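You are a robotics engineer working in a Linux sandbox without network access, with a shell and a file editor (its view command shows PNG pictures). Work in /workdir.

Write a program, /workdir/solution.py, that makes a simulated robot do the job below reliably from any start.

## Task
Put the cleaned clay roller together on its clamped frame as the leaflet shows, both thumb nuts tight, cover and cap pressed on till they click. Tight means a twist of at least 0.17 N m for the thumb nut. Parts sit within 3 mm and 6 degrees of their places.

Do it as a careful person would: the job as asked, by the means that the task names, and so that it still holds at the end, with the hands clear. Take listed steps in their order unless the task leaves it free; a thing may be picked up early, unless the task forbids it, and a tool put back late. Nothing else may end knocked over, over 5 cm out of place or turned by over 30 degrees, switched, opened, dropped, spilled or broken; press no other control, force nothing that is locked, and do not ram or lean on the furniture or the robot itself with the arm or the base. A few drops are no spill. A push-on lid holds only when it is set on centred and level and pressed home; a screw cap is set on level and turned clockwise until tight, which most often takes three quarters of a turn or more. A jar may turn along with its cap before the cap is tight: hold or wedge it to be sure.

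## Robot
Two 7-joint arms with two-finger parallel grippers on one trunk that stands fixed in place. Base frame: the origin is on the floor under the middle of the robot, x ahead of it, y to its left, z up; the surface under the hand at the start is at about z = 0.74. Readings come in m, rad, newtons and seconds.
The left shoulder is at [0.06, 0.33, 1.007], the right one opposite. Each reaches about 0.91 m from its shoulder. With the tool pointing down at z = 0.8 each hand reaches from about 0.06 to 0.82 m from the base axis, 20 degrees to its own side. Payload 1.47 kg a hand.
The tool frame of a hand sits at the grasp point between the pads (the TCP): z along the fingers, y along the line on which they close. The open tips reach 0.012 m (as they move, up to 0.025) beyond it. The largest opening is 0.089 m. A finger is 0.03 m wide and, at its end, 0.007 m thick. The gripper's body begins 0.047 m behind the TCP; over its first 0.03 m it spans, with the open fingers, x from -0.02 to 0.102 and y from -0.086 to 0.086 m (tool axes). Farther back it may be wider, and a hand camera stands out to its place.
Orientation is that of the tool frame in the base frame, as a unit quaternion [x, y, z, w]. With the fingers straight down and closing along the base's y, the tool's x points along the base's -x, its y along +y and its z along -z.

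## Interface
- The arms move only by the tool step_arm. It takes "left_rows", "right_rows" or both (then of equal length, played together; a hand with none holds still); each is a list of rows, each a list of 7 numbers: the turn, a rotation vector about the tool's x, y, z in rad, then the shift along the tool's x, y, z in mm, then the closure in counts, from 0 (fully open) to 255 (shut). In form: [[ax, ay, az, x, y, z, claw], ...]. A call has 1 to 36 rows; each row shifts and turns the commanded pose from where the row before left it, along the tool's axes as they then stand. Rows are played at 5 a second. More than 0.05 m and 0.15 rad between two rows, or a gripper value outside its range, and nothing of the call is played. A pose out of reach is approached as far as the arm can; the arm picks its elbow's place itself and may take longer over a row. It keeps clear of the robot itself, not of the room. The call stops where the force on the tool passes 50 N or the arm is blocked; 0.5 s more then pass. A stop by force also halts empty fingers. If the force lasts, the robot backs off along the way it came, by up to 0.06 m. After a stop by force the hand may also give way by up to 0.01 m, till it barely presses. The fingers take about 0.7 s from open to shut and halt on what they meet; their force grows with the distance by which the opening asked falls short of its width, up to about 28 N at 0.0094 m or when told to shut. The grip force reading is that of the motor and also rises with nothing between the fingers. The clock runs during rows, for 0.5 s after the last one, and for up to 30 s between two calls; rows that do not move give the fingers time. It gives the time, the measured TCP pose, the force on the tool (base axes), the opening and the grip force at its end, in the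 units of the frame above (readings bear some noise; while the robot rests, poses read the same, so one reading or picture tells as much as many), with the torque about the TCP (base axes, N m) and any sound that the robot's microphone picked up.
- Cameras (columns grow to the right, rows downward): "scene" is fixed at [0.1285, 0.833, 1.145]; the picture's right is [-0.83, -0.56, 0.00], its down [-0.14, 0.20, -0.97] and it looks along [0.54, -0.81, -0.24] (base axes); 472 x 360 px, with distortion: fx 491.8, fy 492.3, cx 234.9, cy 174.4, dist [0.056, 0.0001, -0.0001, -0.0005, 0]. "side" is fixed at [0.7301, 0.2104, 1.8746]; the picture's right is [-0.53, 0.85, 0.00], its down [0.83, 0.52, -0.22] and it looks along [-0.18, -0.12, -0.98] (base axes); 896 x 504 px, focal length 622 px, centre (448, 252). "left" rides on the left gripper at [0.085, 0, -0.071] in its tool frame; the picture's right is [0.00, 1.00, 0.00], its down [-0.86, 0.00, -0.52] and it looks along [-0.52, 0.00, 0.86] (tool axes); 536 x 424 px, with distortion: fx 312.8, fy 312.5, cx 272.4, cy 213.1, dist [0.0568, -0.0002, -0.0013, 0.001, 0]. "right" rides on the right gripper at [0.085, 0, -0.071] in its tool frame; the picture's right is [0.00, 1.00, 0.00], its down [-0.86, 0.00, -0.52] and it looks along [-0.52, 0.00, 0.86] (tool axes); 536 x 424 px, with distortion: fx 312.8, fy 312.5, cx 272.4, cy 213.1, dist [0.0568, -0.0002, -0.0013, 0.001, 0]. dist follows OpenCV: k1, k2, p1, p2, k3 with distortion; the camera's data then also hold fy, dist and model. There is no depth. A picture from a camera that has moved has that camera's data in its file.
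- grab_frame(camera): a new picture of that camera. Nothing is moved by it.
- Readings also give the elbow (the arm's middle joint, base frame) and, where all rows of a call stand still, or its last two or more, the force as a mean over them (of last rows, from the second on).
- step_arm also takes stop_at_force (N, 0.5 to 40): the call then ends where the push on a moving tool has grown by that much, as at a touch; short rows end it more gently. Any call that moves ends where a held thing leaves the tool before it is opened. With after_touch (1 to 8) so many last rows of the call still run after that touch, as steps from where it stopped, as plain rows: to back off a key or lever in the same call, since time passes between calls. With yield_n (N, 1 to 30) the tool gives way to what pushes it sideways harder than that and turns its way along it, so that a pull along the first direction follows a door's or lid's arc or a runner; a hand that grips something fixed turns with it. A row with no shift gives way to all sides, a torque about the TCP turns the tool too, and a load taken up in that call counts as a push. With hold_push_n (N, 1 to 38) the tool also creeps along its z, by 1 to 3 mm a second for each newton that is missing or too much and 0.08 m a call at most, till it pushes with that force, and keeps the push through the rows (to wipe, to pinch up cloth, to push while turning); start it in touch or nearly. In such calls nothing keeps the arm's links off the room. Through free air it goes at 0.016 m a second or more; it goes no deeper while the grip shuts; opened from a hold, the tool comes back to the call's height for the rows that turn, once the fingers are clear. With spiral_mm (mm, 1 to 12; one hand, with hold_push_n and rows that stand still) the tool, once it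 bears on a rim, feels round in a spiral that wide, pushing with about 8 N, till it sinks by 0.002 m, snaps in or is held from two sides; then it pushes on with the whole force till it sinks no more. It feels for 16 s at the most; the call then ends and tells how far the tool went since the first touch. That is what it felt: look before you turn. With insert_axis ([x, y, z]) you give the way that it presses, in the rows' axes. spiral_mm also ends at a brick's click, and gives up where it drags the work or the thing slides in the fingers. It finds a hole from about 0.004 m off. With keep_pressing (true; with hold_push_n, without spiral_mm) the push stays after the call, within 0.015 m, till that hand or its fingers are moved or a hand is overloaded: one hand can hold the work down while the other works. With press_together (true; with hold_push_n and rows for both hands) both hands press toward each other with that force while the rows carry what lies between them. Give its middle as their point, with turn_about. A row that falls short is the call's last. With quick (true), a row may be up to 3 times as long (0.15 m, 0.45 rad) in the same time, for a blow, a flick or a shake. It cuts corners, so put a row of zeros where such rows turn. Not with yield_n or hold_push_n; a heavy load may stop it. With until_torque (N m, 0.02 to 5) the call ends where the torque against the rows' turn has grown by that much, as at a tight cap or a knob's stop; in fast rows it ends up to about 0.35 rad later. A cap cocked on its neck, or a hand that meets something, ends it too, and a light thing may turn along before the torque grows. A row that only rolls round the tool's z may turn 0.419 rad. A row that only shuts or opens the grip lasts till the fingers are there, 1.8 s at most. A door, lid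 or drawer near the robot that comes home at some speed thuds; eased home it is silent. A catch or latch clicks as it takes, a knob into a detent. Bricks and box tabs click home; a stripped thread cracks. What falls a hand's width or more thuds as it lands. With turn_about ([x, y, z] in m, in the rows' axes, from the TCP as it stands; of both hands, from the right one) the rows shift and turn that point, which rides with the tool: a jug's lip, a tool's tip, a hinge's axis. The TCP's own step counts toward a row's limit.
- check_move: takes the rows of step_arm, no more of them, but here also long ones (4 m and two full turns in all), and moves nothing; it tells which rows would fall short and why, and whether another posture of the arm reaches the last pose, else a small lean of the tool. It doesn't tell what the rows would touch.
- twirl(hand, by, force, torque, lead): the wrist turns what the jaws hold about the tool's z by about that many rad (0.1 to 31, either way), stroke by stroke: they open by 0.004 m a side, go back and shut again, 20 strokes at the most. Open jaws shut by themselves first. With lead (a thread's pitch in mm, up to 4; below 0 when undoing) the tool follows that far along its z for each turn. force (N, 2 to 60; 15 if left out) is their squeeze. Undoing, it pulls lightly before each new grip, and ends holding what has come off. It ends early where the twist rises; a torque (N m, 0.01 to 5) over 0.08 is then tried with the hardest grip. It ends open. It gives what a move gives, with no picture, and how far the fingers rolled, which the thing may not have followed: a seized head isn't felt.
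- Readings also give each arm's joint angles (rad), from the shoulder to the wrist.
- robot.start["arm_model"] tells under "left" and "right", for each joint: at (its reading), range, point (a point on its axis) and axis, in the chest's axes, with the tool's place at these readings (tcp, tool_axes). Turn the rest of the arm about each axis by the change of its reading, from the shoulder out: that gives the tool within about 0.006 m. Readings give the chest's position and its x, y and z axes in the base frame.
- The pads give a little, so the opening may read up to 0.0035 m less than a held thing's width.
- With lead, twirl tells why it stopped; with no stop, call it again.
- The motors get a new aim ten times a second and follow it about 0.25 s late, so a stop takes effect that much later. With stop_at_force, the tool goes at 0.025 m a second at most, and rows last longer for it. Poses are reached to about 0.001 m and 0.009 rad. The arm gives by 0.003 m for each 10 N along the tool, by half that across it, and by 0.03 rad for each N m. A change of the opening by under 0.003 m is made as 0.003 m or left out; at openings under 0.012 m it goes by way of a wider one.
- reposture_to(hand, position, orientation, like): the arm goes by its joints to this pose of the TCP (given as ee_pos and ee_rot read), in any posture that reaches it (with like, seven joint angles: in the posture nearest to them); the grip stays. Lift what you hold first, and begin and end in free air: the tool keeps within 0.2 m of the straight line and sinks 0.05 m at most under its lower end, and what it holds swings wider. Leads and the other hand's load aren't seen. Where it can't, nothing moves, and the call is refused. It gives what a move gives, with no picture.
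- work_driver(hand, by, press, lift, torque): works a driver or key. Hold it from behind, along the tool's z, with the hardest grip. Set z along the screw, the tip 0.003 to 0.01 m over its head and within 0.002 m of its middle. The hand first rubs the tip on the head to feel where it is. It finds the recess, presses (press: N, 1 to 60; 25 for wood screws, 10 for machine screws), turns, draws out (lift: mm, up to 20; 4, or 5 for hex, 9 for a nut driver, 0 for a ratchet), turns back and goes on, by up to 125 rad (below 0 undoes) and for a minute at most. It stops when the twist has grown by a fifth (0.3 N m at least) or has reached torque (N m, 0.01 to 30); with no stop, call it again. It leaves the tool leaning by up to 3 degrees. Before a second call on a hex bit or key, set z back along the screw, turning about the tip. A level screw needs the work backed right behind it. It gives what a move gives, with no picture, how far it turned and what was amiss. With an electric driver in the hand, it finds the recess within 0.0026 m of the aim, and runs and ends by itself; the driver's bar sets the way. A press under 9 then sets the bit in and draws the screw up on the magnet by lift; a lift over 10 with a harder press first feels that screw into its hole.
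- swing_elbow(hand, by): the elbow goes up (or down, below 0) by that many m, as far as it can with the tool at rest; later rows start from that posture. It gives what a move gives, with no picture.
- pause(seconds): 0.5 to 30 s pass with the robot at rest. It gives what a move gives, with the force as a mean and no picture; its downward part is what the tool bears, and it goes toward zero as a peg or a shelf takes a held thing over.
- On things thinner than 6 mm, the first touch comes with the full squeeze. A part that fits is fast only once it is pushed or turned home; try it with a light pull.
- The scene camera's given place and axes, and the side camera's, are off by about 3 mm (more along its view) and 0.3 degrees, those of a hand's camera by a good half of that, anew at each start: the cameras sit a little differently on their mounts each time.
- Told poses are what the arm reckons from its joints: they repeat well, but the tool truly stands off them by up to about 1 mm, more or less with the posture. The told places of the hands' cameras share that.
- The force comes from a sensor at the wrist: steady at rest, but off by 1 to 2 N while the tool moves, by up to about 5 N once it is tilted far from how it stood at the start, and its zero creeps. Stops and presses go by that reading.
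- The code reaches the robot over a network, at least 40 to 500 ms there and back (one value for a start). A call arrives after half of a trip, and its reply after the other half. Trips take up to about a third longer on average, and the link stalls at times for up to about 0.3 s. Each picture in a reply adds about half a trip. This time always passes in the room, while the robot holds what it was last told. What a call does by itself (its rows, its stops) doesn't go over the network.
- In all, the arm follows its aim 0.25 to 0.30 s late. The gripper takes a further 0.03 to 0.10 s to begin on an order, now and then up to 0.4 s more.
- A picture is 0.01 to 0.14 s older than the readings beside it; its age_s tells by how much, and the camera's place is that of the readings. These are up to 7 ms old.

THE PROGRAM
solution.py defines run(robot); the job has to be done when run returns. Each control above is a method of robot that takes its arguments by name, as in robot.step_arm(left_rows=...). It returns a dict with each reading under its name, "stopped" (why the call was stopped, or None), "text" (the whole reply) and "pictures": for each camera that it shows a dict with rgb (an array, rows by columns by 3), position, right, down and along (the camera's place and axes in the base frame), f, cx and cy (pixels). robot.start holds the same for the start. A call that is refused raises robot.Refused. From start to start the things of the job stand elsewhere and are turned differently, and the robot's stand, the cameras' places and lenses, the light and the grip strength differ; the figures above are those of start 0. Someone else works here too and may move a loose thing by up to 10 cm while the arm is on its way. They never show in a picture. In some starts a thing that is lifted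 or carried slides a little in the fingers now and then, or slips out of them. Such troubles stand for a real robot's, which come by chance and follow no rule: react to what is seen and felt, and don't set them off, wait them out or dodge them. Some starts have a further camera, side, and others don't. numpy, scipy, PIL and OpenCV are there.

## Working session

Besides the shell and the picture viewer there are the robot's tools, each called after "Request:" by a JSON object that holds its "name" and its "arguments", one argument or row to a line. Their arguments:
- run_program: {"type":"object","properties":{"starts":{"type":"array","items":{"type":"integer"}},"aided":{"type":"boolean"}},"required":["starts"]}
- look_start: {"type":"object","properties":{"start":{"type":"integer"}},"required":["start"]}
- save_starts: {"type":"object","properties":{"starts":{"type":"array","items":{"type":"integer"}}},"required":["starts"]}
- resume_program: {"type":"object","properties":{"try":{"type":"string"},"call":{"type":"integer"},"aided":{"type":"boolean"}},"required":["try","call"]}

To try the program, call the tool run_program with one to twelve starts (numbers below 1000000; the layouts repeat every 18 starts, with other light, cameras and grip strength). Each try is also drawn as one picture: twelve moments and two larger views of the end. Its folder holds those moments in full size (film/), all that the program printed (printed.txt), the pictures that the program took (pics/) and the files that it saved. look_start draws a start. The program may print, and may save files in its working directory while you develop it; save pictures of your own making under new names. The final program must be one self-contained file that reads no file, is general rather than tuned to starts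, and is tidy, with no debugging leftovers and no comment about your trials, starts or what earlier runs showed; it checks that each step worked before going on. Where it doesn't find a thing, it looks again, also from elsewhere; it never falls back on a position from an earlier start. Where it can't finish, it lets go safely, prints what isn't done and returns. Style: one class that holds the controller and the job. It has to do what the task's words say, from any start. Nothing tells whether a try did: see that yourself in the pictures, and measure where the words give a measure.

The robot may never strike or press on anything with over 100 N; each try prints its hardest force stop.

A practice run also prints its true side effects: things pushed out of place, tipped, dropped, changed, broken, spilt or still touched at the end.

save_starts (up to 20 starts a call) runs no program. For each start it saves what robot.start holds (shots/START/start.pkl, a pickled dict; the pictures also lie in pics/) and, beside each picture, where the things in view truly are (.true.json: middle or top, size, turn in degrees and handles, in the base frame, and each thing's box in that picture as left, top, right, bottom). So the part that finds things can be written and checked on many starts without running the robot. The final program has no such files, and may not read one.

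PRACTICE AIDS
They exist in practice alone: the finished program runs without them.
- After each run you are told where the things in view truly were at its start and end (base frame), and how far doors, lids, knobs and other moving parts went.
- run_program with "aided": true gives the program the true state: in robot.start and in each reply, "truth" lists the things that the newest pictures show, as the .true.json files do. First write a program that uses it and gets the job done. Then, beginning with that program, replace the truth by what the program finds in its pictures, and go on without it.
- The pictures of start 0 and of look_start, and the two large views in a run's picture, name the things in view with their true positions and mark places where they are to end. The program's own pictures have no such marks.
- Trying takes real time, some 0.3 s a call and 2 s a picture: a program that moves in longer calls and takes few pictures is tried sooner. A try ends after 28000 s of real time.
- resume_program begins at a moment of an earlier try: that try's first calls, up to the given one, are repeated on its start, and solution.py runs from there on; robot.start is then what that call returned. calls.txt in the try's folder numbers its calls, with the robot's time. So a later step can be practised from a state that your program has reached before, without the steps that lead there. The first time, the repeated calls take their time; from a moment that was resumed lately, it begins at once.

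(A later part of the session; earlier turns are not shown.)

```bash
cd /workdir && cat src/m_move* src/n_look*
```

```text
# ---------------------------------------------------------------- the robot at work

class Setback(Exception):
    """A step didn't work out as planned."""


class RollerAssembly:
    """Moves the two arms, keeps track of the things on the table, and does the job.

    A thing is 'lost' until a picture shows it, and then 'seen'. After a surprise it is 'doubtful' until
    a look from several sides makes its pose 'certain'. Then it is 'held', and in the end 'fixed'."""

    def __init__(self, robot):
        self.robot = robot
        self.readings, self.clicks = dict(robot.start), 0
        self.things = [Record(model=model, pose=None, state='lost', seats=[], decoys=[], fast=False, hunts=0)
                       for model in (FRAME, BOARD, *(step.model for step in LEAFLET))]
        self.frame, self.board = self.things[:2]
        self.frames = {}  # the frame's pose as each arm sees it
        self.clutter, self.bare = np.zeros((0, 3)), np.zeros(MAP_SHAPE, np.uint8)
        self.mishaps = []  # hands and poses of the tool that led to trouble in the present step
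        self.claws = dict.fromkeys(HANDS, 0)
        self.loads = dict.fromkeys(HANDS)
        self.mounts = dict.fromkeys(HANDS, CAMERA_MOUNT)
        self.greys = dict.fromkeys(HANDS, np.array([0.0, 0.0, 5.0]))
        self.shoulders, self.wrist_senses, self.camera_offsets, self.rests = {}, {}, {}, {}
        for hand, side in zip(HANDS, (1, -1)):
            arm = robot.start['arm_model'][hand]
            self.shoulders[hand] = 1000 * np.add(robot.start['chest position'], arm['point'][1])
            self.wrist_senses[hand] = np.sign(np.dot(arm['axis'][6], arm['tool_axes'][2]))
            self.camera_offsets[hand] = (told_camera(robot.start['pictures'][hand])
                                         - self.tool(hand) @ CAMERA_MOUNT)[:3, 3]
            self.rests[hand] = tool_at(self.shoulders[hand], np.array([430, side * 620, 1060]), -Z, 0)

    # ------------------------------------------------------------ readings and moves

    def call(self, control, **arguments):
        reply = getattr(self.robot, control)(**arguments)
        self.readings.update(reply)
        self.clicks += 'snap' in reply['text']
        return reply

    def tool(self, hand):
        pose = shift(*1000 * np.array(self.readings[hand + '_ee_pos']))
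        pose[:3, :3] = Rotation.from_quat(self.readings[hand + '_ee_rot']).as_matrix()
        return pose

    def opening(self, hand):
        return 1000 * self.readings[hand + '_opening']

    def mishap(self, hand, tool, reason):
        """Notes a pose for later plans to keep away from, and gives the setback to raise."""
        self.mishaps.append((hand, tool))
        return Setback(reason)

    def play(self, hand, poses, **options):
        """Leads the tool through these poses; the reply tells whether it was stopped."""
        rows = rows_along([self.tool(hand), *poses], self.claws[hand])
        for first in range(0, len(rows), 36):
            reply = self.call('step_arm', **{hand + '_rows': rows[first:first + 36]}, **options)
            if reply['stopped']:
                break
        return reply

    def glide(self, hand, goal, stride=25.0, **options):
        return self.play(hand, straight(self.tool(hand), goal, stride) + [goal] * 2, **options)

    def settle(self, hand, goal, tolerance=0.45):
        """Goes to a pose nearby, as exactly as the joints allow."""
        for _ in range(4):
            error = inverse(goal) @ self.tool(hand)
            if np.linalg.norm(error[:3, 3] * (1, 1, 0.6)) < tolerance and angle_between(error, np.eye(4)) < 0.3:
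                return
            if self.glide(hand, goal)['stopped']:
                raise self.mishap(hand, goal, 'the hand was stopped')
            tolerance += 0.1

    def rise(self, hand, by):
        return self.glide(hand, shift(z=by) @ self.tool(hand), stride=10)

    def lower(self, hand, height, force=7.0):
        """Goes slowly down to that height or to a touch, and gives the way that is left."""
        tool = self.tool(hand)
        self.glide(hand, shift(z=height - tool[2, 3]) @ tool, stride=5, stop_at_force=force)
        return self.tool(hand)[2, 3] - height

    def push(self, hand, force, poses=None, **options):
        """Presses straight down with that force, standing still or going through these poses."""
        tool = self.tool(hand)
        return self.play(hand, poses or [tool] * 10, hold_push_n=force,
                         insert_axis=[*map(float, -tool[2, :3])], **options)

    def set_opening(self, hand, opening):
        self.claws[hand] = int(np.clip(round((OPEN - opening) / 0.35), 0, 255))
        return self.call('step_arm', **{hand + '_rows': [[0] * 6 + [self.claws[hand]]]})

    def ready_fingers(self, hand, opening):
        """Sets the opening of the empty hand, after rising as far as it takes to have room for that."""
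        tool, cloud = self.tool(hand), self.obstacles(detail='coarse')
        lift = next((z for z in range(0, 200, 15) if hand_room(shift(z=z) @ tool, opening, cloud, 3) is not None), 0)
        if lift:
            self.rise(hand, lift)
        self.set_opening(hand, opening)

    def in_reach(self, hand, poses):
        """Asks the robot whether the arm can follow these poses from its present posture."""
        picked = np.unique(np.linspace(0, len(poses) - 1, 36).round().astype(int))
        rows = rows_along([self.tool(hand), *(poses[k] for k in picked)], self.claws[hand])
        return 'fall short' not in self.robot.check_move(**{hand + '_rows': rows})['text']

    # ------------------------------------------------------------ paths

    def obstacles(self, *without, detail='cloud'):
        """Surface points of all that stands on the table."""
        points = np.concatenate([self.clutter] + [apply(pose, getattr(model, detail))
                                                  for model, pose in self.others(*without)])
        return points[points[:, 2] > TABLE + 1.5]

    def passable(self, hand, tool, cloud):
        """Whether the arm and its load have room to spare at this pose of the tool."""
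        shoulder, load = self.shoulders[hand], self.loads[hand]
        if np.linalg.norm(wrist_of(shoulder, tool)[0] - shoulder) > ARM_LENGTH - 4:
            return False
        if load:
            pose, model = tool @ inverse(load.grasp), load.model
            gaps = box_gaps(np.array([[model.low, model.high]]), apply(inverse(pose), cloud))
            if gaps.min(initial=apply(pose, model.coarse)[:, 2].min() - TABLE) < 14:
                return False
        return hand_room(tool, self.opening(hand), cloud, 7.5) is not None and arm_room(shoulder, tool, cloud) > 12

    def routes(self, hand, goal):
        """Clear ways to the goal, the lowest first: straight up, across in a bow, and straight down."""
        shoulder, start = self.shoulders[hand], self.tool(hand)
        joint = self.wrist_senses[hand] * np.degrees(self.readings[hand + '_joint angles'][6])
        cloud = self.obstacles(detail='coarse')
        ends = [[lifted for lifted in (shift(z=z) @ pose for z in (0, 15, 35, 70, 110, 150, 190, 240, 300))
                 if self.passable(hand, lifted, cloud)] for pose in (start, goal)]
        choices = itertools.product(*ends, (0, 50, 110, 180), (0, 0.2, 0.4))
        for a, b, rise, draw in sorted(choices, key=lambda c: c[0][2, 3] + c[1][2, 3] + 1.5 * c[2] + 400 * c[3]):
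            twists = joint + wrapped(wrist_of(shoulder, a)[1] - joint), wrist_of(shoulder, b)[1]

            def across(share):
                position = a[:3, 3] + share * (b[:3, 3] - a[:3, 3])
                position += np.sin(np.pi * share) * (rise * Z + draw * (shoulder - position) * (1, 1, 0))
                axis = unit(a[:3, 2] + share * (b[:3, 2] - a[:3, 2]))
                return tool_at(shoulder, position, axis, np.interp(share, (0, 1), twists))

            count = int((distance(a, b) + 2 * rise + 900 * draw + 2 * abs(twists[1] - twists[0])) / 14) + 3
            shares = sorted(np.linspace(0, 1, count)[1:-1], key=lambda share: (share * 61.8) % 1)
            if all(self.passable(hand, across(share), cloud) for share in shares):
                yield ((straight(start, a) if distance(start, a) else []) + eased(across)
                       + (straight(b, goal) if distance(b, goal) else []))

    def travel(self, hand, goal, then=()):
        """Goes to the goal round the obstacles, in a posture that also reaches the poses after it."""
        other = HANDS[hand == 'left']
        if goal is not self.rests[hand] and not self.loads[other]:
            self.withdraw(other)
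        for remedy in (None, self.raise_elbow, self.start_afresh):
            if remedy:
                remedy(hand)
            for poses in itertools.islice(self.routes(hand, goal), 3):
                if self.in_reach(hand, [*poses, *then]):
                    if self.play(hand, poses + [goal] * 2)['stopped'] or distance(self.tool(hand), goal) > 12:
                        raise self.mishap(hand, goal, 'the arm was stopped on its way')
                    return
        raise self.mishap(hand, goal, 'no way leads there')

    def withdraw(self, hand):
        if distance(self.tool(hand), self.rests[hand]) > 20:
            self.travel(hand, self.rests[hand])
            if abs(self.readings[hand + '_joint angles'][2]) > 0.7:
                self.start_afresh(hand)

    def raise_elbow(self, hand):
        with contextlib.suppress(self.robot.Refused):
            self.call('swing_elbow', hand=hand, by=0.2)

    def start_afresh(self, hand):
        """Takes the arm to its resting place and into a plain posture, far from its joints' ends."""
        rest = self.rests[hand]
        if distance(self.tool(hand), rest) > 20:
            poses = next(self.routes(hand, rest), [])
            while len(poses) > 1 and not self.in_reach(hand, poses):
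                poses = poses[:int(0.8 * len(poses))]
            self.play(hand, poses or [self.tool(hand)])
            self.glide(hand, shift(z=max(rest[2, 3] - self.tool(hand)[2, 3], 0)) @ self.tool(hand))
        with contextlib.suppress(self.robot.Refused):
            self.call('reposture_to', hand=hand, position=list(rest[:3, 3] / 1000),
                      orientation=list(Rotation.from_matrix(rest[:3, :3]).as_quat()),
                      like=[-0.65, 0.0, 0.0, 1.7, 0.0, 1.4, 0.0])

    # ------------------------------------------------------------ looking

    def snap(self, hand):
        picture = self.robot.grab_frame(camera=hand)['pictures'][hand]
        tool = shift(*-self.camera_offsets[hand]) @ told_camera(picture) @ inverse(CAMERA_MOUNT)
        return self.develop(hand, make_shot(picture, tool, self.opening(hand)))

    def develop(self, hand, shot):
        """Gives a picture its camera's true pose, and the shade that the table has in it."""
        shot.hand, shot.pose = hand, shot.tool @ self.mounts[hand]
        shot.grey = commonest_shade(shades_of(sample(shot.rgb, pixel_grid(shot, 6))), self.greys[hand])
        return shot

    def overview(self, x, y):
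        """A picture from high above this spot, or as near to it as an arm gets."""
        hand = HANDS[int(y < 0)]
        shoulder, camera = self.shoulders[hand], downward(90 if hand == 'left' else -90) @ turn(Z, 90)
        tool = shift(max(x, 400), y, TABLE + 370) @ camera @ inverse(CAMERA_MOUNT)
        while np.linalg.norm(wrist_of(shoulder, tool)[0] - shoulder) > ARM_LENGTH - 15:
            tool = shift(*10 * unit((shoulder - tool[:3, 3]) * (1, 1, 0))) @ tool
        self.travel(hand, tool)
        return self.snap(hand)

    def tune_camera(self, hand, shots):
        self.mounts[hand] = calibrate(shots)
        middle = map_points(TABLE)[57:200:2, 200:400:2].reshape(-1, 3)
        shades = np.concatenate([shades_of(sample(shot.rgb, project(shot, middle[in_view(shot, middle)])))
                                 for shot in shots])
        self.greys[hand] = commonest_shade(shades, np.median(shades, 0))
        for shot in shots:
            self.develop(hand, shot)

    def others(self, *without):
        """Model and pose of all else whose place is known."""
        return [(thing.model, thing.pose) for thing in self.things
                if thing not in without and thing.state not in ('held', 'lost')]

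    def recognise(self, thing, shots):
        """Looks for a thing in these pictures: in its slots, upright, and then in any stance.
        Gives the best (credit, pose), which is taken for the thing if it is likely."""
        model, others = thing.model, self.others(thing)
        slots = [self.board.pose @ turn(Z, yaw) @ shift(*slot) for slot in SLOTS.get(model, ())
                 for yaw in (0, 180) if self.board.state != 'lost']
        slots = [slot for slot in slots if all(np.hypot(*(slot - pose)[:2, 3]) > 8 for _, pose in others)]
        best = 0.0, None
        for stances in (None, model.stances[:1], model.stances[1:]):
            found = ([examine(model, slot, shots, others, 0) for slot in slots + thing.seats] if stances is None
                     else locate(model, shots, others, stances))
            best = best_of([best, *((score - 0.13 * self.doubts(thing, pose), pose) for score, pose in found)])
            if best[0] > LIKELY:
                thing.pose, thing.state = best[1], 'seen'
                break
        return best

    @staticmethod
    def doubts(thing, pose):
        """How often a closer look has failed to find the thing at this pose."""
        return sum(np.linalg.norm(apply(pose, thing.model.centre) - decoy) < 12 for decoy in thing.decoys)

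    @staticmethod
    def give_up_on(part, reason):
        """Notes that what was taken for the part may be something else, and gives the setback to raise."""
        part.state = 'lost'
        part.decoys.append(apply(part.pose, part.model.centre))
        return Setback(reason)

    def follow_board(self, shots):
        """Sees whether the parts board has been moved, along with all that stands on it."""
        board, before = self.board, self.board.pose
        riders = {thing: thing.state for thing in self.things
                  if thing.model in SLOTS and thing.state not in ('held', 'lost') and before is not None
                  and inside(BOARD.solids, apply(inverse(before), thing.pose[:3, 3] - 2 * Z))}
        for thing in riders:
            thing.state = 'lost'
        if self.recognise(board, shots)[0] > LIKELY and riders:
            board.pose = min(board.pose, board.pose @ turn(Z, 180), key=lambda pose: angle_between(pose, before))
        for thing, state in riders.items():
            thing.pose, thing.state = board.pose @ inverse(before) @ thing.pose, state

    def viewpoints(self, hand, thing):
        """The poses of the tool from which a thing can be seen closely, each with its line of sight and its merit."""
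        model, cloud = thing.model, self.obstacles(detail='coarse')
        others = neighbours(model, thing.pose, self.others(thing))
        points = apply(thing.pose, thinned(model.coarse, model.radius / 2))
        for yaw, pitch, farther in itertools.product(range(0, 360, 30), (0, 20, 35, -50), (1, 1.5)):
            sight = apply(downward(yaw, pitch), SIGHT)
            eye = apply(thing.pose, model.centre) - farther * (115 + 1.5 * model.radius) * sight
            tool = shift(*eye) @ downward(yaw, pitch) @ shift(*-CAMERA_MOUNT[:3, 3])
            cost = strain(self.shoulders[hand], tool)
            if cost < np.inf and self.passable(hand, tool, cloud):
                hidden = np.mean(np.any([hidden_by(*other, eye, points) for other in others], 0))
                merit = 1.3 - hidden - 0.1 * cost - 0.4 * farther + 0.1 * sight[2] ** 2
                yield Record(hand=hand, tool=tool, sight=sight, merit=merit)

    def look_around(self, thing):
        """Close pictures of a thing from three sides, by the hand that gets the better views."""
        views = max((list(self.viewpoints(hand, thing)) for hand in HANDS),
                    key=lambda views: sum(max(view.merit, 0.01) ** 2 for view in views))
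        shots = []
        for _ in range(min(len(views), 6)):
            view = max(views, key=lambda view: view.merit)
            views.remove(view)
            for other in views:
                other.merit -= np.exp(-np.sum((other.sight - view.sight) ** 2) / 0.3)
            with contextlib.suppress(Setback):
                self.travel(view.hand, view.tool)
                shots.append(self.snap(view.hand))
            if len(shots) == 3:
                break
        return shots or [self.overview(*thing.pose[:2, 3])]

    def scrutinise(self, part):
        """Makes certain how a part lies, by a close look from several sides."""
        model = part.model
        if model in SLOTS and self.board.state != 'lost' and distance(part.pose, self.board.pose) < 150:
            self.follow_board([self.overview(*part.pose[:2, 3])])
        score, pose = make_out(model, part.pose, part.seats, self.look_around(part), self.others(part))
        if score < CLEAR - 0.02 * part.hunts:
            raise self.give_up_on(part, 'a closer look does not show it')
        part.pose, part.state = pose, 'certain' if apart(model, pose, part.pose) < 30 + model.radius else 'doubtful'

    def vantages(self, thing):
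        """Sets of pictures: of where a thing was last, then of all the table, and into the frame's corners."""
        spots = LOOKOUTS
        if thing.pose is not None:
            last = thing.pose[:2, 3]
            spots = [last, last + (0, 70), *sorted(spots, key=lambda spot: np.linalg.norm(spot - last))]
        shots = []
        for count, spot in enumerate(spots):
            with contextlib.suppress(Setback):
                shots = [*shots[-1:], self.overview(*spot)]
                yield shots
                if count == 3 and thing.seats:
                    yield self.look_around(self.frame)

    def search(self, thing):
        """Looks for a thing anew. If no picture shows it clearly, a part is taken to be where it is likeliest."""
        best = 0.0, None
        for shots in self.vantages(thing):
            if thing.model in SLOTS:
                self.follow_board(shots)
            best = best_of([best, self.recognise(thing, shots)])
            if best[0] > LIKELY:
                break
        else:
            thing.hunts += 1
            if best[0] < DOUBTFUL / 2 or not thing.model.bands:
                thing.decoys.clear()
                raise Setback(f'the {thing.model.name} is nowhere to be seen')
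        thing.pose, thing.state = best[1], 'doubtful' if thing.model.bands else 'seen'

    def survey(self):
        """Looks the table over, and finds the frame, the parts and what stands in the way."""
        for hand in HANDS:
            self.start_afresh(hand)
        shots = [self.overview(*spot) for spot in SURVEY]
        for hand in HANDS:
            self.tune_camera(hand, [shot for shot in shots if shot.hand == hand])
        self.take_stock(shots)
        for thing in self.things:
            if thing.state == 'lost':
                with contextlib.suppress(Setback):
                    self.search(thing)

    def take_stock(self, shots):
        if self.recognise(self.frame, shots)[0] <= LIKELY:
            self.search(self.frame)
        self.frame.state = 'fixed'
        for hand in HANDS:
            self.frames[hand] = fit(FRAME, self.frame.pose, [shot for shot in shots if shot.hand == hand],
                                    (2, 2, 1, 0.1, 0.1, 0.5))[0]
        table, paper, wood = material_maps(shots, TABLE + 2, ('table', 'paper', 'wood'))
        scene = make_shot(self.robot.start['pictures']['scene'], shift(z=-1000), OPEN)
        scene.pose = told_camera(self.robot.start['pictures']['scene'])
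        self.things.append(Record(model=SHEET, pose=leaflet_pose(paper - table, self.frame.pose, [*shots, scene]),
                                  state='fixed'))
        for thing in sorted(self.things, key=lambda thing: -thing.model.radius):
            if thing.state == 'lost':
                self.recognise(thing, shots)
        known = cv2.dilate(np.uint8(height_map(self.others()) > 2), np.ones((7, 7)))
        self.bare = cv2.medianBlur(np.uint8(table > 0.55) | known, 5)
        inland = cv2.morphologyEx(self.bare, cv2.MORPH_CLOSE, np.ones((41, 41)))
        wooden = map_points(TABLE)[cv2.medianBlur(np.uint8(wood > 0.6), 3) * inland > known]
        self.clutter = np.concatenate([wooden + z * Z for z in (4, 8, 12)])
```

```bash
cd /workdir && cat src/o_plan* src/q_job*
```

```text
    # ------------------------------------------------------------ planning

    def station(self, model, pose, cloud, step=None):
        """A place to take or put a part, or its seat in that step, with the cost of each hold (columns) for
        either hand. A cost is rough, and blind to the cloud, until it is worked out, which also settles the grasp."""
        ways, shoulders = holds(model), [self.shoulders[hand] for hand in HANDS]
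        lift, openings = (step.entry + 20, ways.widths + SNUG) if step else (HOVER, ways.widths + SLACK)
        nearby = functools.cache(lambda: cloud[np.linalg.norm(cloud[:, :2] - pose[:2, 3], axis=1) < 330])

        def arm_costs(tools):
            costs = np.array([np.maximum(strain(shoulder, tools), strain(shoulder, shift(z=lift) @ tools))
                              for shoulder in shoulders]) + tilt_cost(tools)
            for hand, tool in self.mishaps:
                if np.hypot(*(tool - pose)[:2, 3]) < 90:
                    costs[HANDS.index(hand)] += EASY * np.exp(-2 * np.sum((tools - tool)[:, :3, :3] ** 2, (1, 2)))
            return costs

        def work_out(hold):
            tools = pose @ ways.grasps[hold]
            costs = arm_costs(tools) + ways.costs[hold] / 2
            for tool, column in zip(tools, costs.T):
                gaps = hand_room(tool, openings[hold], nearby(), 1.2) if column.min() < np.inf else None
                column += np.inf if gaps is None else [
                    crowding(gaps) if arm_room(shoulder, tool, nearby()) > 15 else np.inf for shoulder in shoulders]
            station.costs[:, hold], station.grasps[hold] = costs.min(1), ways.grasps[hold, costs.argmin(1)]

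        tools = pose @ ways.grasps
        rough = np.full((2, *tools.shape[:2]), np.inf)
        for opening in set(openings):
            chosen = ((openings == opening) & (ways.skews <= (step.skew if step else 360)))[:, None]
            chosen = chosen & (tilt_cost(tools) < np.inf)
            rough[:, chosen] = arm_costs(tools[chosen]) + crowding(table_room(tools[chosen], opening)) + 0.3
        station = Record(pose=pose, costs=rough.min(2) + ways.costs / 2, grasps={}, work_out=work_out, toll=0, ahead=0)
        station.rest = station
        return station

    def free_spots(self, part):
        """A few roomy spots on the bare table, near the middle."""
        free = np.uint8(self.bare & (height_map(self.others(part)) < 1))
        room = MAP_CELL * cv2.distanceTransform(free, cv2.DIST_L2, 3) - part.model.radius
        points = map_points(0).reshape(-1, 3)[room.ravel() > 15]
        merits = np.minimum(room[room > 15], 70) - 0.15 * np.linalg.norm(points - MIDDLE, axis=1)
        spots = []
        while len(points) and len(spots) < 3:
            spots.append(points[np.argmax(merits)])
            apart = np.linalg.norm(points - spots[-1], axis=1) > 130
            points, merits = points[apart], merits[apart]
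        return spots

    def stopovers(self, part, cloud):
        """Stations on the bare table that leave the part no further from upright, in levels by their stance."""
        model, tilt, levels = part.model, lean(part.pose), {}
        roll = roll_of(part.pose) if model.symmetry == 90 else 0

        @functools.cache
        def station(spot, yaw, stance):
            return self.station(model, shift(*spot) @ turn(Z, yaw) @ resting(model, np.add(stance, (0, roll))), cloud)

        for spot, (toll, down, rest) in itertools.product(map(tuple, self.free_spots(part)), set_downs(model)):
            if down[0] < tilt + (-30 if toll else 25):
                for yaw in range(0, 360 if down[0] else model.symmetry or 1, 45):
                    stop = station(spot, yaw, down)
                    stop.rest, stop.toll = station(spot, yaw, rest), REGRASP + toll
                    levels.setdefault(rest[0], []).append(stop)
        return [levels[key] for key in sorted(levels)]

    def plan(self, part, step, direct=True):
        """The first leg of the part's cheapest way to its seat, by stopovers if need be. None if there is no way."""
        model, cloud, pose = part.model, self.obstacles(part), self.frame.pose @ step.seat
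        if model.stances == [LYING] and lean(part.pose) > 45:  # a fallen roller goes in as it has rolled
            pose = pose @ turn(Z, 15 * round(roll_of(part.pose) / 15) - heading(step.seat))
        start, seat = self.station(model, part.pose, cloud), self.station(model, pose, cloud, step)
        levels = [] if direct and best_leg(start, seat).cost < EASY else self.stopovers(part, cloud)
        while True:
            link(start, levels, seat, direct)
            if start.ahead == np.inf:
                return None
            route = [start]
            while route[-1] is not seat:
                route.append(route[-1].following)
            legs = [best_leg(stop.rest, stop.following) for stop in route[:-1]]
            if sum(leg.cost + stop.toll for leg, stop in zip(legs, route)) < start.ahead + 0.5:
                break
        side, hold, target = legs[0].side, legs[0].hold, route[1]
        grasp = start.grasps[hold][side]
        return Record(hand=HANDS[side], width=holds(model).widths[hold], grasp=grasp, cost=start.ahead,
                      target=target.pose @ target.grasps[hold][side] @ inverse(grasp), rest=target.rest.pose,
                      final=target is seat, route=route)

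    def fingertip(self, part, spot, ways):
        """The best hand and pose to set the shut fingers on that spot of a part, and the best of the
        (cost, shift) ways to move them from there."""
        cloud, options = self.obstacles(part), []
        cloud = cloud[np.linalg.norm(cloud[:, :2] - spot[:2], axis=1) < 330]
        for yaw, pitch in itertools.product(range(0, 360, 15), (0, 20, -20, 40, -40)):
            tool = shift(*spot) @ downward(yaw, pitch) @ shift(-11 * np.sign(pitch), 0, -tip_reach(0))
            for cost, way in ways:
                tools = [shift(*share * way) @ tool for share in (0, 0.5, 1)]
                gaps = [hand_room(pose, 0, cloud, 1.5) for pose in tools]
                if all(gap is not None for gap in gaps):
                    cost += abs(pitch) / 20 + crowding(np.min(gaps, 0))
                    options += [(cost + max(strain(shoulder, pose) for pose in (*tools, shift(z=30) @ tool)),
                                 hand, tool, way)
                                for hand, shoulder in self.shoulders.items() if arm_room(shoulder, tool, cloud) > 15]
        cost, *best = min(options, key=lambda option: option[0], default=[np.inf])
        if cost == np.inf:
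            raise self.give_up_on(part, 'it is out of reach')
        return best

    def ways_out(self, part):
        """A few (cost, shift) ways to slide a part to where it has more room."""
        points = apply(part.pose, part.model.coarse)
        cloud = self.obstacles(part, detail='coarse')
        cloud = cropped(cloud, points.min(0) + (-110, -110, 4), points.max(0) + 110)
        ways = []
        for way in 35 * np.c_[ring(12), np.zeros(12)]:
            gaps = [np.linalg.norm(points[:, None, :2] + share * way[:2] - cloud[:, :2], axis=2).min(initial=70)
                    for share in (0, 0.3, 0.6, 1)]
            inward = unit((MIDDLE - points.mean(0)) * (1, 1, 0)) @ way
            ways.append((2 * max(min(gaps[0], 6) - min(gaps), 0) - gaps[-1] / 5 - inward / 35, way))
        return sorted(ways, key=lambda pair: pair[0])[:3]

    def gets_walled_in(self, part, step):
        """Whether the part will be hard to reach once the steps before its own are done."""
        clouds = [self.obstacles(part), *(apply(self.frame.pose @ earlier.seat, earlier.model.cloud)
                                          for earlier in LEAFLET[:LEAFLET.index(step)])]
        now, later = (self.station(part.model, part.pose, cloud) for cloud in (clouds[0], np.concatenate(clouds)))
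        return best_leg(later, later).cost > best_leg(now, now).cost + 2 * EASY

    # ------------------------------------------------------------ the job

    def spare(self, step):
        """The parts for this step that aren't fitted yet."""
        return [thing for thing in self.things if thing.model is step.model and thing.state != 'fixed']

    def take_on(self, part, step, direct):
        """Does what comes next for a part: finds it, looks closer, frees it, or takes it one leg further."""
        if part.state == 'lost':
            self.search(part)
        if part.state == 'doubtful':
            self.scrutinise(part)
            if direct and (part.fast or not step.fixing) and at_seat(part.model, part.pose, part.seats[0]):
                part.state = 'fixed'
            return
        leg = self.plan(part, step, direct)
        if leg:
            self.pick(part, leg)
            if leg.final:
                self.install(part, step, leg)
            else:
                self.set_down(leg.hand, leg.target)
                part.pose, part.state = leg.rest, 'seen' if lean(leg.target) < 5 else 'doubtful'
        elif part.state == 'certain':
            self.drag_out(part)
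        else:
            part.state = 'doubtful'

    def advance(self, part, step, direct=True):
        try:
            self.take_on(part, step, direct)
        except (Setback, self.robot.Refused) as trouble:
            print(f'The {step.model.name} needs another try: {trouble}.')
            self.free_hands()

    def fetch_early(self):
        """Brings forward the parts that the growing roller would wall in."""
        for step in LEAFLET:
            for part in self.spare(step):
                for _ in range(10):
                    if part.pose is None or not self.gets_walled_in(part, step):
                        break
                    self.advance(part, step, direct=False)

    def accomplish(self, step):
        seat, self.mishaps = self.frame.pose @ step.seat, []
        part = min(self.spare(step), key=lambda thing: np.inf if thing.pose is None else distance(thing.pose, seat))
        part.seats = [seat]
        for _ in range(40):
            self.advance(part, step)
            if part.state == 'fixed':
                return
            if part.hunts > 2 and part.state == 'lost':
                break
        raise Setback(f'the {step.model.name} could not be fitted')

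    def work(self):
        done = 0
        try:
            self.survey()
            self.fetch_early()
            for step in LEAFLET:
                self.accomplish(step)
                done += 1
            print('The clay roller is put together.')
        except (Setback, self.robot.Refused) as trouble:
            print(f'Stopped: {trouble}. Not fitted:', ', '.join(step.model.name for step in LEAFLET[done:]))
        for hand in HANDS:
            with contextlib.suppress(Setback, self.robot.Refused):
                self.withdraw(hand)


def run(robot):
    RollerAssembly(robot).work()
```

```bash
cd /workdir && cat src/p_handle*; cat dev_base.py dev_log.py
```

```text
    # ------------------------------------------------------------ handling

    def recheck(self, part, shots):
        """Settles a part's pose from close by; a part that has moved or gone calls for a new plan."""
        model, others, expected, certain = part.model, self.others(part), part.pose, part.state == 'certain'
        if certain:
            pose = fit(model, expected, shots, (1, 1, 0.3, 0.5, 0.5, 0.5), others=others)[0]
            score = weigh(model, pose, shots[-1:], others)
        else:
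            score, pose = best_of(examine(model, expected, shots[-1:], others, reach) for reach in (0, 5))
            pose = examine(model, pose, shots, others, 0)[1]
        area = apply(expected, model.centre), 110 + model.radius
        found = locate(model, shots[-1:], others, model.stances, area) if score < SURE else []
        rivals = [(merit, place) for merit, place in found
                  if merit > max(score + 0.15, LIKELY) and apart(model, place, expected) > 12 * certain]
        if rivals or score < DOUBTFUL and not certain:
            part.pose, part.state = best_of(rivals)[1] if rivals else expected, 'doubtful'
            raise Setback('it is not where it was seen')
        if score > DOUBTFUL:
            part.pose = pose
        if apart(model, part.pose, expected) > 8 or angle_between(part.pose, expected) > 14:
            part.state = 'doubtful' if lean(part.pose) > 20 and not certain else part.state
            raise Setback('it lies otherwise than planned')

    def pick(self, part, leg):
        hand, model = leg.hand, part.model
        self.ready_fingers(hand, leg.width + SLACK)
        goal = part.pose @ leg.grasp
        hover = max(HOVER, apply(part.pose, model.cloud)[:, 2].max() + 40 - goal[2, 3])
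        self.travel(hand, shift(z=hover) @ goal, then=[goal])
        shots = [self.snap(hand)]
        self.recheck(part, shots)
        self.glide(hand, shift(z=25) @ part.pose @ leg.grasp, stride=10, stop_at_force=7)
        shots.append(self.snap(hand))
        self.recheck(part, shots)
        goal, part.state, part.fast = part.pose @ leg.grasp, 'doubtful', False
        self.settle(hand, shift(z=22) @ goal)
        if self.lower(hand, goal[2, 3]) > 2:
            raise self.mishap(hand, goal, 'the fingers met something beside it')
        self.settle(hand, goal, 0.6)
        offset = apply(inverse(self.tool(hand)), goal[:3, 3]) * (1, 0, 1)
        self.set_opening(hand, 0)
        if not -4 < self.opening(hand) - leg.width < 2:
            self.set_opening(hand, leg.width + SLACK)
            raise self.mishap(hand, goal, 'the fingers missed it')
        part.grasp, part.width, part.state = leg.grasp @ shift(*-offset), self.opening(hand), 'held'
        self.loads[hand] = part
        self.inspect_load(hand, carried=False)
        part.first_grasp = part.grasp
        self.rise(hand, 40)

    def holding(self, hand):
        return bool(self.loads[hand]) and self.claws[hand] > 250 and self.opening(hand) > 3

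    def inspect_load(self, hand, carried=True):
        """Sees how the part sits in the fingers, and gives the picture. As long as it stands, its height
        is known; once it has been carried, it can only have slid up or down, or have swung."""
        part = self.loads[hand]
        shifted = abs(self.opening(hand) - part.width) > 2
        if shifted:
            self.call('pause', seconds=1)
        if not self.holding(hand):
            raise Setback('it has slipped out')
        model, shot = part.model, self.snap(hand)
        pose, pivot, across = shot.tool @ inverse(part.grasp), part.grasp[:3, 3], shot.tool[:3, 1]
        level = unit(np.cross(across, Z))
        axes = np.c_[level, across, np.cross(level, across)]
        turns = (0.3, 1.2, 0.3) + 3 * bool(model.symmetry) * np.abs(pose[:3, 2] @ axes)
        spread = (0.3, 0.3, 1.5, *turns) if carried else (1.5, 0.5, 0.3, *turns)
        starts = [polish(model, shift(z=-drop) @ pose, [shot], (1, 0, 10, 0, 14, 0), axes=axes, pivot=pivot)
                  for drop in (0, 15, 30)[:carried + 2 * shifted]]
        if model is GEAR:
            starts += [pose @ turn(Z, yaw) for yaw in (-14, -7, 7, 14)]
        fits = [fit(model, start, [shot], spread, axes=axes, pivot=pivot) for start in (pose, *starts)]
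        pose = max(fits, key=lambda pair: pair[1] + 0.08 * (pair is fits[0]))[0]
        part.grasp, part.width = inverse(pose) @ shot.tool, self.opening(hand)
        return shot

    def carry(self, hand, pose, height):
        """Takes the load to that height over a pose, making up for any slide, and gives a picture from there."""
        part = self.loads[hand]
        for attempt in range(3):
            if abs(self.opening(hand) - part.width) > 2:
                self.inspect_load(hand)
            try:
                self.travel(hand, shift(z=height) @ pose @ part.grasp, then=[pose @ part.grasp])
            except Setback:
                if attempt == 2:
                    raise
            shot = self.inspect_load(hand)
            if distance(self.tool(hand), shift(z=height) @ pose @ part.grasp) < 15:
                return shot
        raise Setback('it keeps sliding')

    def release(self, hand):
        """Opens the fingers clear of the part's widest place near them, as far as there is room, and draws back."""
        part, tool, cloud = self.loads[hand], self.tool(hand), self.obstacles()
        near = cropped(apply(inverse(part.grasp), part.model.cloud), (-16, -25, -60),
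                       (16, 25, tip_reach(part.width) + 3))
        wide = max(2 * np.abs(near[:, 1]).max(initial=0) + 7, part.width + SLACK + 1)
        self.set_opening(hand, next((opening for opening in np.arange(wide, part.width + SNUG, -1.5)
                                     if hand_room(tool, opening, cloud, 1) is not None), part.width + SNUG))
        part.pose, part.state, self.loads[hand] = tool @ inverse(part.grasp), 'doubtful', None
        self.rise(hand, 35)

    def set_down(self, hand, pose):
        part = self.loads[hand]
        self.carry(hand, pose, 45)
        goal = pose @ part.grasp
        self.settle(hand, shift(z=22) @ goal)
        if self.lower(hand, goal[2, 3] - 3, force=4) > 9:
            self.push(hand, 10, [self.tool(hand)] * 3, spiral_mm=6)
            self.lower(hand, goal[2, 3] - 3, force=4)
        self.release(hand)
        part.pose = pose

    def touch(self, part, spot, ways=((0, np.zeros(3)),)):
        """Sets the shut fingers on that spot of a part. Gives the hand, and the best of these ways to go on."""
        hand, tool, way = self.fingertip(part, spot, ways)
        self.ready_fingers(hand, 0)
        self.travel(hand, shift(z=35) @ tool, then=[tool, shift(*way) @ tool])
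        self.settle(hand, shift(z=12) @ tool)
        if not 1 < self.lower(hand, tool[2, 3] - 9, force=4) < 15:
            raise Setback('the fingers did not come down on it')
        return hand, way

    def drag_out(self, part):
        """Slides a low part that can't be held where it lies toward the open, under the fingertips."""
        points, part.state = apply(part.pose, part.model.cloud), 'doubtful'
        if np.ptp(points[:, 2]) > 45:
            raise self.give_up_on(part, 'it is out of reach')
        top = points[points[:, 2] > points[:, 2].max() - 1.5]
        hand, way = self.touch(part, top.mean(0), self.ways_out(part))
        self.glide(hand, shift(*way) @ self.tool(hand), stride=5, stop_at_force=12)
        self.rise(hand, 35)
        part.pose = shift(*0.7 * way) @ part.pose

    def free_hands(self):
        """Puts back what the hands hold, or notes that it has been lost."""
        for hand, part in self.loads.items():
            if self.holding(hand):
                with contextlib.suppress(Setback, self.robot.Refused):
                    self.set_down(hand, part.pose)
            if self.loads[hand]:
                if self.holding(hand):
                    self.lower(hand, TABLE)
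                self.release(hand)
                part.state = 'lost'

    # ------------------------------------------------------------ fitting

    def slide_in(self, hand, step, seat):
        """Lowers the part onto its seat, feeling for the way where it catches. Tells whether it got there,
        which takes a touch at the right height, with or without the slide that the part was seen to make."""
        part = self.loads[hand]
        self.settle(hand, shift(z=step.entry + 4) @ seat @ part.grasp)
        low, high = sorted((seat @ grasp)[2, 3] + UNSCREWED * (step.fixing == 'thread')
                           for grasp in (part.grasp, part.first_grasp))
        for attempt in range(5):
            if attempt % 2:
                self.push(hand, 12, [self.tool(hand)] * 3, spiral_mm=3 + attempt // 2)
            elif attempt and step.model.symmetry and step.model is not PLATE:
                tool, axis = self.tool(hand), (self.tool(hand) @ inverse(part.grasp))[:3, 3]
                swing = 12 * attempt if step.model is not COVER else 4
                self.push(hand, 6, [nudged(tool, np.r_[0, 0, 0, 0, 0, swing * np.sin(phase)], axis)
                                    for phase in np.linspace(0, 2 * np.pi, 36)])
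            if not self.holding(hand):
                break
            left = self.lower(hand, low - 8)
            if self.tool(hand)[2, 3] < high + 2.3:
                return left > 3
        return False

    def screw_tight(self, hand):
        """Turns the nut down until it is tight; one that binds on its way is taken off again."""
        self.push(hand, 6)
        rolled = 0.0
        for _ in range(6):
            text = self.call('twirl', hand=hand, by=31, force=20, torque=0.24, lead=1.25)['text']
            rolled += float(re.search(r'rolled: (\S+)', text)[1])
            if 'torque asked for' in text:
                break
        else:
            return False
        if rolled < THREAD_TURNS:
            for _ in range(int(rolled / 15) + 2):
                self.call('twirl', hand=hand, by=-31, force=40, torque=0.6, lead=-1.25)
                if self.opening(hand) < self.loads[hand].width + 3:
                    self.inspect_load(hand)
                    raise Setback('it binds on the thread')
        return rolled >= THREAD_TURNS

    def click_home(self, hand, clicks):
        """Presses ever harder, and tells whether the click was heard."""
        for force in (16, 24, 32):
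            if self.clicks == clicks:
                self.push(hand, force)
        self.rise(hand, 4)
        return self.clicks > clicks

    def is_seated(self, hand, part, step, seat):
        """Looks whether the part sits where it belongs."""
        model, shot = part.model, self.snap(hand)
        others = neighbours(model, seat, self.others(part))
        spread = (1, 1, 0.7, 1, 1, 3 if model.symmetry else 0)
        fits = [fit(model, shift(z=z) @ seat, [shot], spread, others=others) for z in (0, 4, 8, step.entry)]
        part.pose, support = max(fits, key=lambda pair: pair[1] + 0.06 * (pair is fits[0]))
        return at_seat(model, part.pose, seat) and credit(model, part.pose, [shot], support, others) > 0.2

    def install(self, part, step, leg):
        """Takes the held part to its seat, makes it fast, lets go and checks it."""
        hand, place, clicks = leg.hand, inverse(self.frame.pose) @ leg.target, self.clicks
        for _ in range(3):
            shot = self.carry(hand, self.frames[hand] @ place, step.entry + 22)
            seat = fit(FRAME, self.frames[hand], [shot], (1, 1, 0.3, 0.1, 0.1, 0.15),
                       others=[*self.others(self.frame), (part.model, shot.tool @ inverse(part.grasp))])[0] @ place
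            if self.slide_in(hand, step, seat):
                break
        else:
            raise self.mishap(hand, seat @ part.grasp, 'it does not go in')
        if step.fixing == 'push':
            self.push(hand, 10)
        part.fast = (self.click_home(hand, clicks) if step.fixing == 'click'
                     else self.screw_tight(hand) if step.fixing == 'thread' else True)
        self.release(hand)
        seated = self.is_seated(hand, part, step, seat)
        if step.fixing == 'click' and not part.fast and distance(part.pose, seat) < 6:
            spot = apply(part.pose, (0, 7 * (part.model is COVER), part.model.high[2]))
            part.fast = self.click_home(self.touch(part, spot)[0], clicks)
        if not part.fast or not seated and step.fixing not in ('click', 'thread'):
            raise Setback('it does not seem to be home')
        part.pose, part.state = self.frame.pose @ place, 'fixed'
import pickle,time,traceback
np.set_printoptions(precision=2,suppress=True,linewidth=200)
LOG=open('log.txt','w')
def log(*a): print(*a,file=LOG); LOG.flush()
class Spy:
    def __init__(s,robot): s._r=robot; s.out=[]; s.n=0; s.tag=''; s.st=dict(robot.start); s.truth=robot.start.get('truth')
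    def __getattr__(s,name):
        f=getattr(s._r,name)
        if name in('start','Refused'): return f
        def g(**k):
            s.n+=1
            try: o=f(**k)
            except s._r.Refused as e: log(f'#{s.n}',name,'REFUSED',e); raise
            if o.get('truth'): s.truth=o['truth']
            if name=='grab_frame':
                c=k['camera']; p=dict(o['pictures'][c]); p.update(hand=c,tag=s.tag,st={a:v for a,v in s.st.items() if a not in('pictures','text','truth','arm_model')},truth=o.get('truth')); s.out.append(p); log(f'#{s.n} snap',len(s.out)-1,c,s.tag)
            elif name=='check_move':
                if 'short' in o['text']: log(f'#{s.n} check',o['text'])
            else:
                s.st.update(o); hs=[k['hand']] if 'hand' in k else [h for h in HANDS if h+'_rows' in k]
                args={a:(len(b) if a.endswith('rows') else np.round(b,2).tolist() if isinstance(b,(list,float)) else b) for a,b in k.items() if a not in('hand','position','orientation','like')}
                extra=[l for l in o['text'].split('\n') if not l.startswith(('left_','right_','chest','clock','left joints','right joints'))]
                for h in hs: log(f'#{s.n}',name if name!='step_arm' else '',' '.join(f'{a}={b}' for a,b in args.items()),f"t={o['clock']}",np.array(o[h+'_ee_pos'])*1000,'F',o[h+'_ft_force'],'T',o[h+'_wrist_torque'],'w',round(o[h+'_opening']*1000,1),*(['q',np.degrees(o[h+'_joint angles']).round().astype(int).tolist()] if args.get(h+'_rows',99)>12 and len(args)==1 or name!='step_arm' else []),*(['|',*extra] if extra else []))
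            return o
        return g
    def save(s): pickle.dump(s.out,open('shots.pkl','wb'))
NAMES={'roller bush':BUSH,'long roller':LONG_ROLLER,'short roller':SHORT_ROLLER,'spacer tube':TUBE,'roller side plate':PLATE,'thumb nut':NUT,'roller gear':GEAR,'gear cover':COVER,'roller hand crank':CRANK,'shaft cap':CAP,'roller parts board':BOARD}
def true_pose(t):
    m=NAMES[t['name']]; T=shift(*np.array(t['centre'])*1000)@turn(Z,t['yaw'])
    if m is BOARD or not t['tilt']: T[2,3]=t['foot_top_z'][0]*1000; return T@shift(-m.centre[0],0,0)
    return T@shift(*-m.centre)
def in_frame(job,pose):
    T=inverse(job.frame.pose)@pose; return f'{T[:3,3]} yaw {heading(T):.1f} lean {lean(T):.1f}'
def tell_truth(job,model):
    for t in job.robot.truth or []:
        if NAMES.get(t['name']) is model: log('   TRUE',t['name'],in_frame(job,true_pose(t)),'tilt',t['tilt'])
def _wrap_fn(name,show):
    f=globals()[name]
    def g(*a,**k):
        r=f(*a,**k)
        if _DEPTH[0] and _DEPTH[0][-1] in _SHOW.get(name,()): log('     ',name,show(a,k,r))
        return r
    globals()[name]=g
_DEPTH=[[]]; _SHOW={'examine':('recheck',),'fit':('inspect_load','is_seated','install'),'weigh':('scrutinise','recheck')}
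def _rel(a,k,r):
    ax=k.get('axes',np.eye(3)); pv=k.get('pivot'); pv=a[0].centre if pv is None else pv
    d=(apply(r[0],pv)-apply(a[1],pv))@ax; w=np.degrees(Rotation.from_matrix(r[0][:3,:3]@a[1][:3,:3].T).as_rotvec())@ax
    return f'{a[0].name} {r[1]:.2f} d{d} w{w}'
_wrap_fn('examine',lambda a,k,r:f'{r[0]:.2f} {apply(r[1],a[0].centre)} yaw {heading(r[1]):.0f} lean {lean(r[1]):.0f}')
_wrap_fn('weigh',lambda a,k,r:f'{r:.2f} {apply(a[1],a[0].centre)} yaw {heading(a[1]):.0f} lean {lean(a[1]):.0f}')
_wrap_fn('fit',_rel)
def _truth_of(job,model,pose):
    c=[t for t in job.robot.truth or [] if NAMES.get(t['name']) is model]
    if not c: return 'no truth'
    t=min(c,key=lambda t:np.linalg.norm(np.array(t['centre'])*1000-apply(pose,model.centre)))
    e=apply(pose,model.centre)-np.array(t['centre'])*1000
    return f"ERR {e} yaw {wrapped(heading(pose)-t['yaw'],model.symmetry or 360) if model.symmetry else 0:.1f} lean {lean(pose):.1f} true tilt {t['tilt']} foot {t['foot_top_z'][0]*1000-740:.0f}"
DROPS=globals().get('DROPS',0.0)
STOP_MIN=globals().get('STOP_MIN',600)
class Abort(Exception): pass
class Dev(RollerAssembly):
    drop_in=None
    def __init__(self,robot):
        super().__init__(robot); self.t0=time.time()
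        self.seed=[int(abs(robot.start['right_ee_pos'][1])*1e4),int(robot.start['pictures']['left']['f']*100)]; rng=np.random.default_rng(self.seed)
        self.long=DROPS and rng.random()<LONG_SHARE
        if DROPS and not self.long and rng.random()<0.5:
            for k in (2,3): a=15*int(rng.integers(-3,4)); LEAFLET[k].seat=LEAFLET[k].seat@turn(Z,a); log('YAW',k,a)
        log('MODE long',self.long)
    def search(self,thing):
        if DROPS and thing.hunts>=2: raise Abort('hunts')
        super().search(thing)
    def advance(self,*a,**k):
        if time.time()-self.t0>STOP_MIN*60: raise Abort('time')
        super().advance(*a,**k)
    def accomplish(self,step):
        k=LEAFLET.index(step); rng=self.rng=np.random.default_rng([k,*self.seed])
        if self.long and k>6: raise Abort('long mode done')
        self.drop_in=bool(rng.random()<DROPS*(1.3*(2<=k<=6) if self.long else 0.4 if k<2 else k>6))
        super().accomplish(step)
    def play(self,hand,poses,**options):
        if self.drop_in and self.loads[hand] and _DEPTH[0][-1]=='carry' and len(poses)>8 and not options:
            self.drop_in=False; k=int(self.rng.integers(1,min(len(poses)-3,19)))
            rows=rows_along([self.tool(hand),*poses[:k+3]],255)
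            for r in rows[k:]: r[6]=int(max((OPEN-self.loads[hand].width-16)/0.35,0))
            log('  INJECT drop at',poses[k][:3,3]); reply=dict(self.call('step_arm',**{hand+'_rows':rows})); self.call('pause',seconds=0.6); self.set_opening(hand,0)
            reply['stopped']='dropped'; return reply
        return super().play(hand,poses,**options)
def _wrap(name,before=None,after=None):
    f=getattr(Dev,name)
    def g(self,*a,**k):
        _DEPTH[0].append(name); t0=time.time()
        if before: before(self,*a,**k)
        try: r=f(self,*a,**k)
        except Setback as e: log('  !!',name,e); raise
        finally: _DEPTH[0].pop()
        if after: after(self,r,time.time()-t0,*a,**k)
        return r
    setattr(Dev,name,g)
def _state(s):
    return dict(things=[(t.model.name,t.pose,t.state) for t in s.things],clutter=s.clutter,bare=s.bare,greys=dict(s.greys),mounts=dict(s.mounts),frames=dict(s.frames))
_STATES=[]
def _tag(s,part,step,direct=True):
    s.robot.tag=step.model.name; log('=====',LEAFLET.index(step),step.model.name,part.state,'t',s.readings['clock'],'adv',len(_STATES),time.strftime('%H:%M'))
    d=_state(s); d.update(part=s.things.index(part),step=LEAFLET.index(step),shot=len(s.robot.out),bare=None if _STATES else s.bare); _STATES.append(d)
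_wrap('advance',_tag); _wrap('carry')
_wrap('plan',after=lambda s,r,dt,part,*a,**k:log('  plan',r.hand,f'{r.cost:.1f}','final' if r.final else f'stop {r.target[:3,3]} lean {[round(lean(q.pose)) for q in r.route[1:-1]]}','w',r.width,'tilt',[round(180-lean(q@r.grasp)) for q in (part.pose,r.target)],'yaw',[round(heading(q@r.grasp)) for q in (part.pose,r.target)],'tip',apply(r.grasp,(0,0,tip_reach(r.width))).round(1),f'{dt:.0f}s') if r else log('  !! plan none'))
_wrap('recheck',after=lambda s,r,dt,part,shot:log('  recheck',_truth_of(s,part.model,part.pose)))
_wrap('scrutinise',after=lambda s,r,dt,part:log('  scrutiny',part.model.name,part.state,apply(part.pose,part.model.centre),_truth_of(s,part.model,part.pose),f'{dt:.0f}s'))
def _load(s,r,dt,hand,**k): p=s.loads[hand]; log('  inhand',_truth_of(s,p.model,r.tool@inverse(p.grasp)))
_wrap('inspect_load',after=_load); _wrap('pick'); _wrap('drag_out'); _wrap('screw_tight')
_wrap('touch',after=lambda s,r,dt,*a,**k:log('  touch',r,'tilt',180-lean(s.tool(r[0]))))
_wrap('install'); _wrap('search',after=lambda s,r,dt,t:log('  found',t.model.name,t.pose[:3,3],_truth_of(s,t.model,t.pose),f'{dt:.0f}s'))
_wrap('lower',after=lambda s,r,dt,*a,**k:log(f'  lower left {r:.1f}'))
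_wrap('is_seated',after=lambda s,r,dt,hand,part,step,seat:log('  seated',r,(inverse(seat)@part.pose)[:3,3],in_frame(s,part.pose),_truth_of(s,part.model,part.pose)))
_wrap('survey',after=lambda s,r,dt:log('survey',f'{dt:.0f}s',[(t.model.name,t.state if t.pose is None else t.pose[:3,3].round().tolist()) for t in s.things],len(s.clutter)))
def run(robot):
    job=Dev(Spy(robot))
    try: job.work()
    except Abort as e: log('ABORT',e); print('ABORT',e)
    except Exception: log(traceback.format_exc()); print(traceback.format_exc()[-400:])
    job.robot.save(); pickle.dump(_STATES,open('states.pkl','wb'))
```

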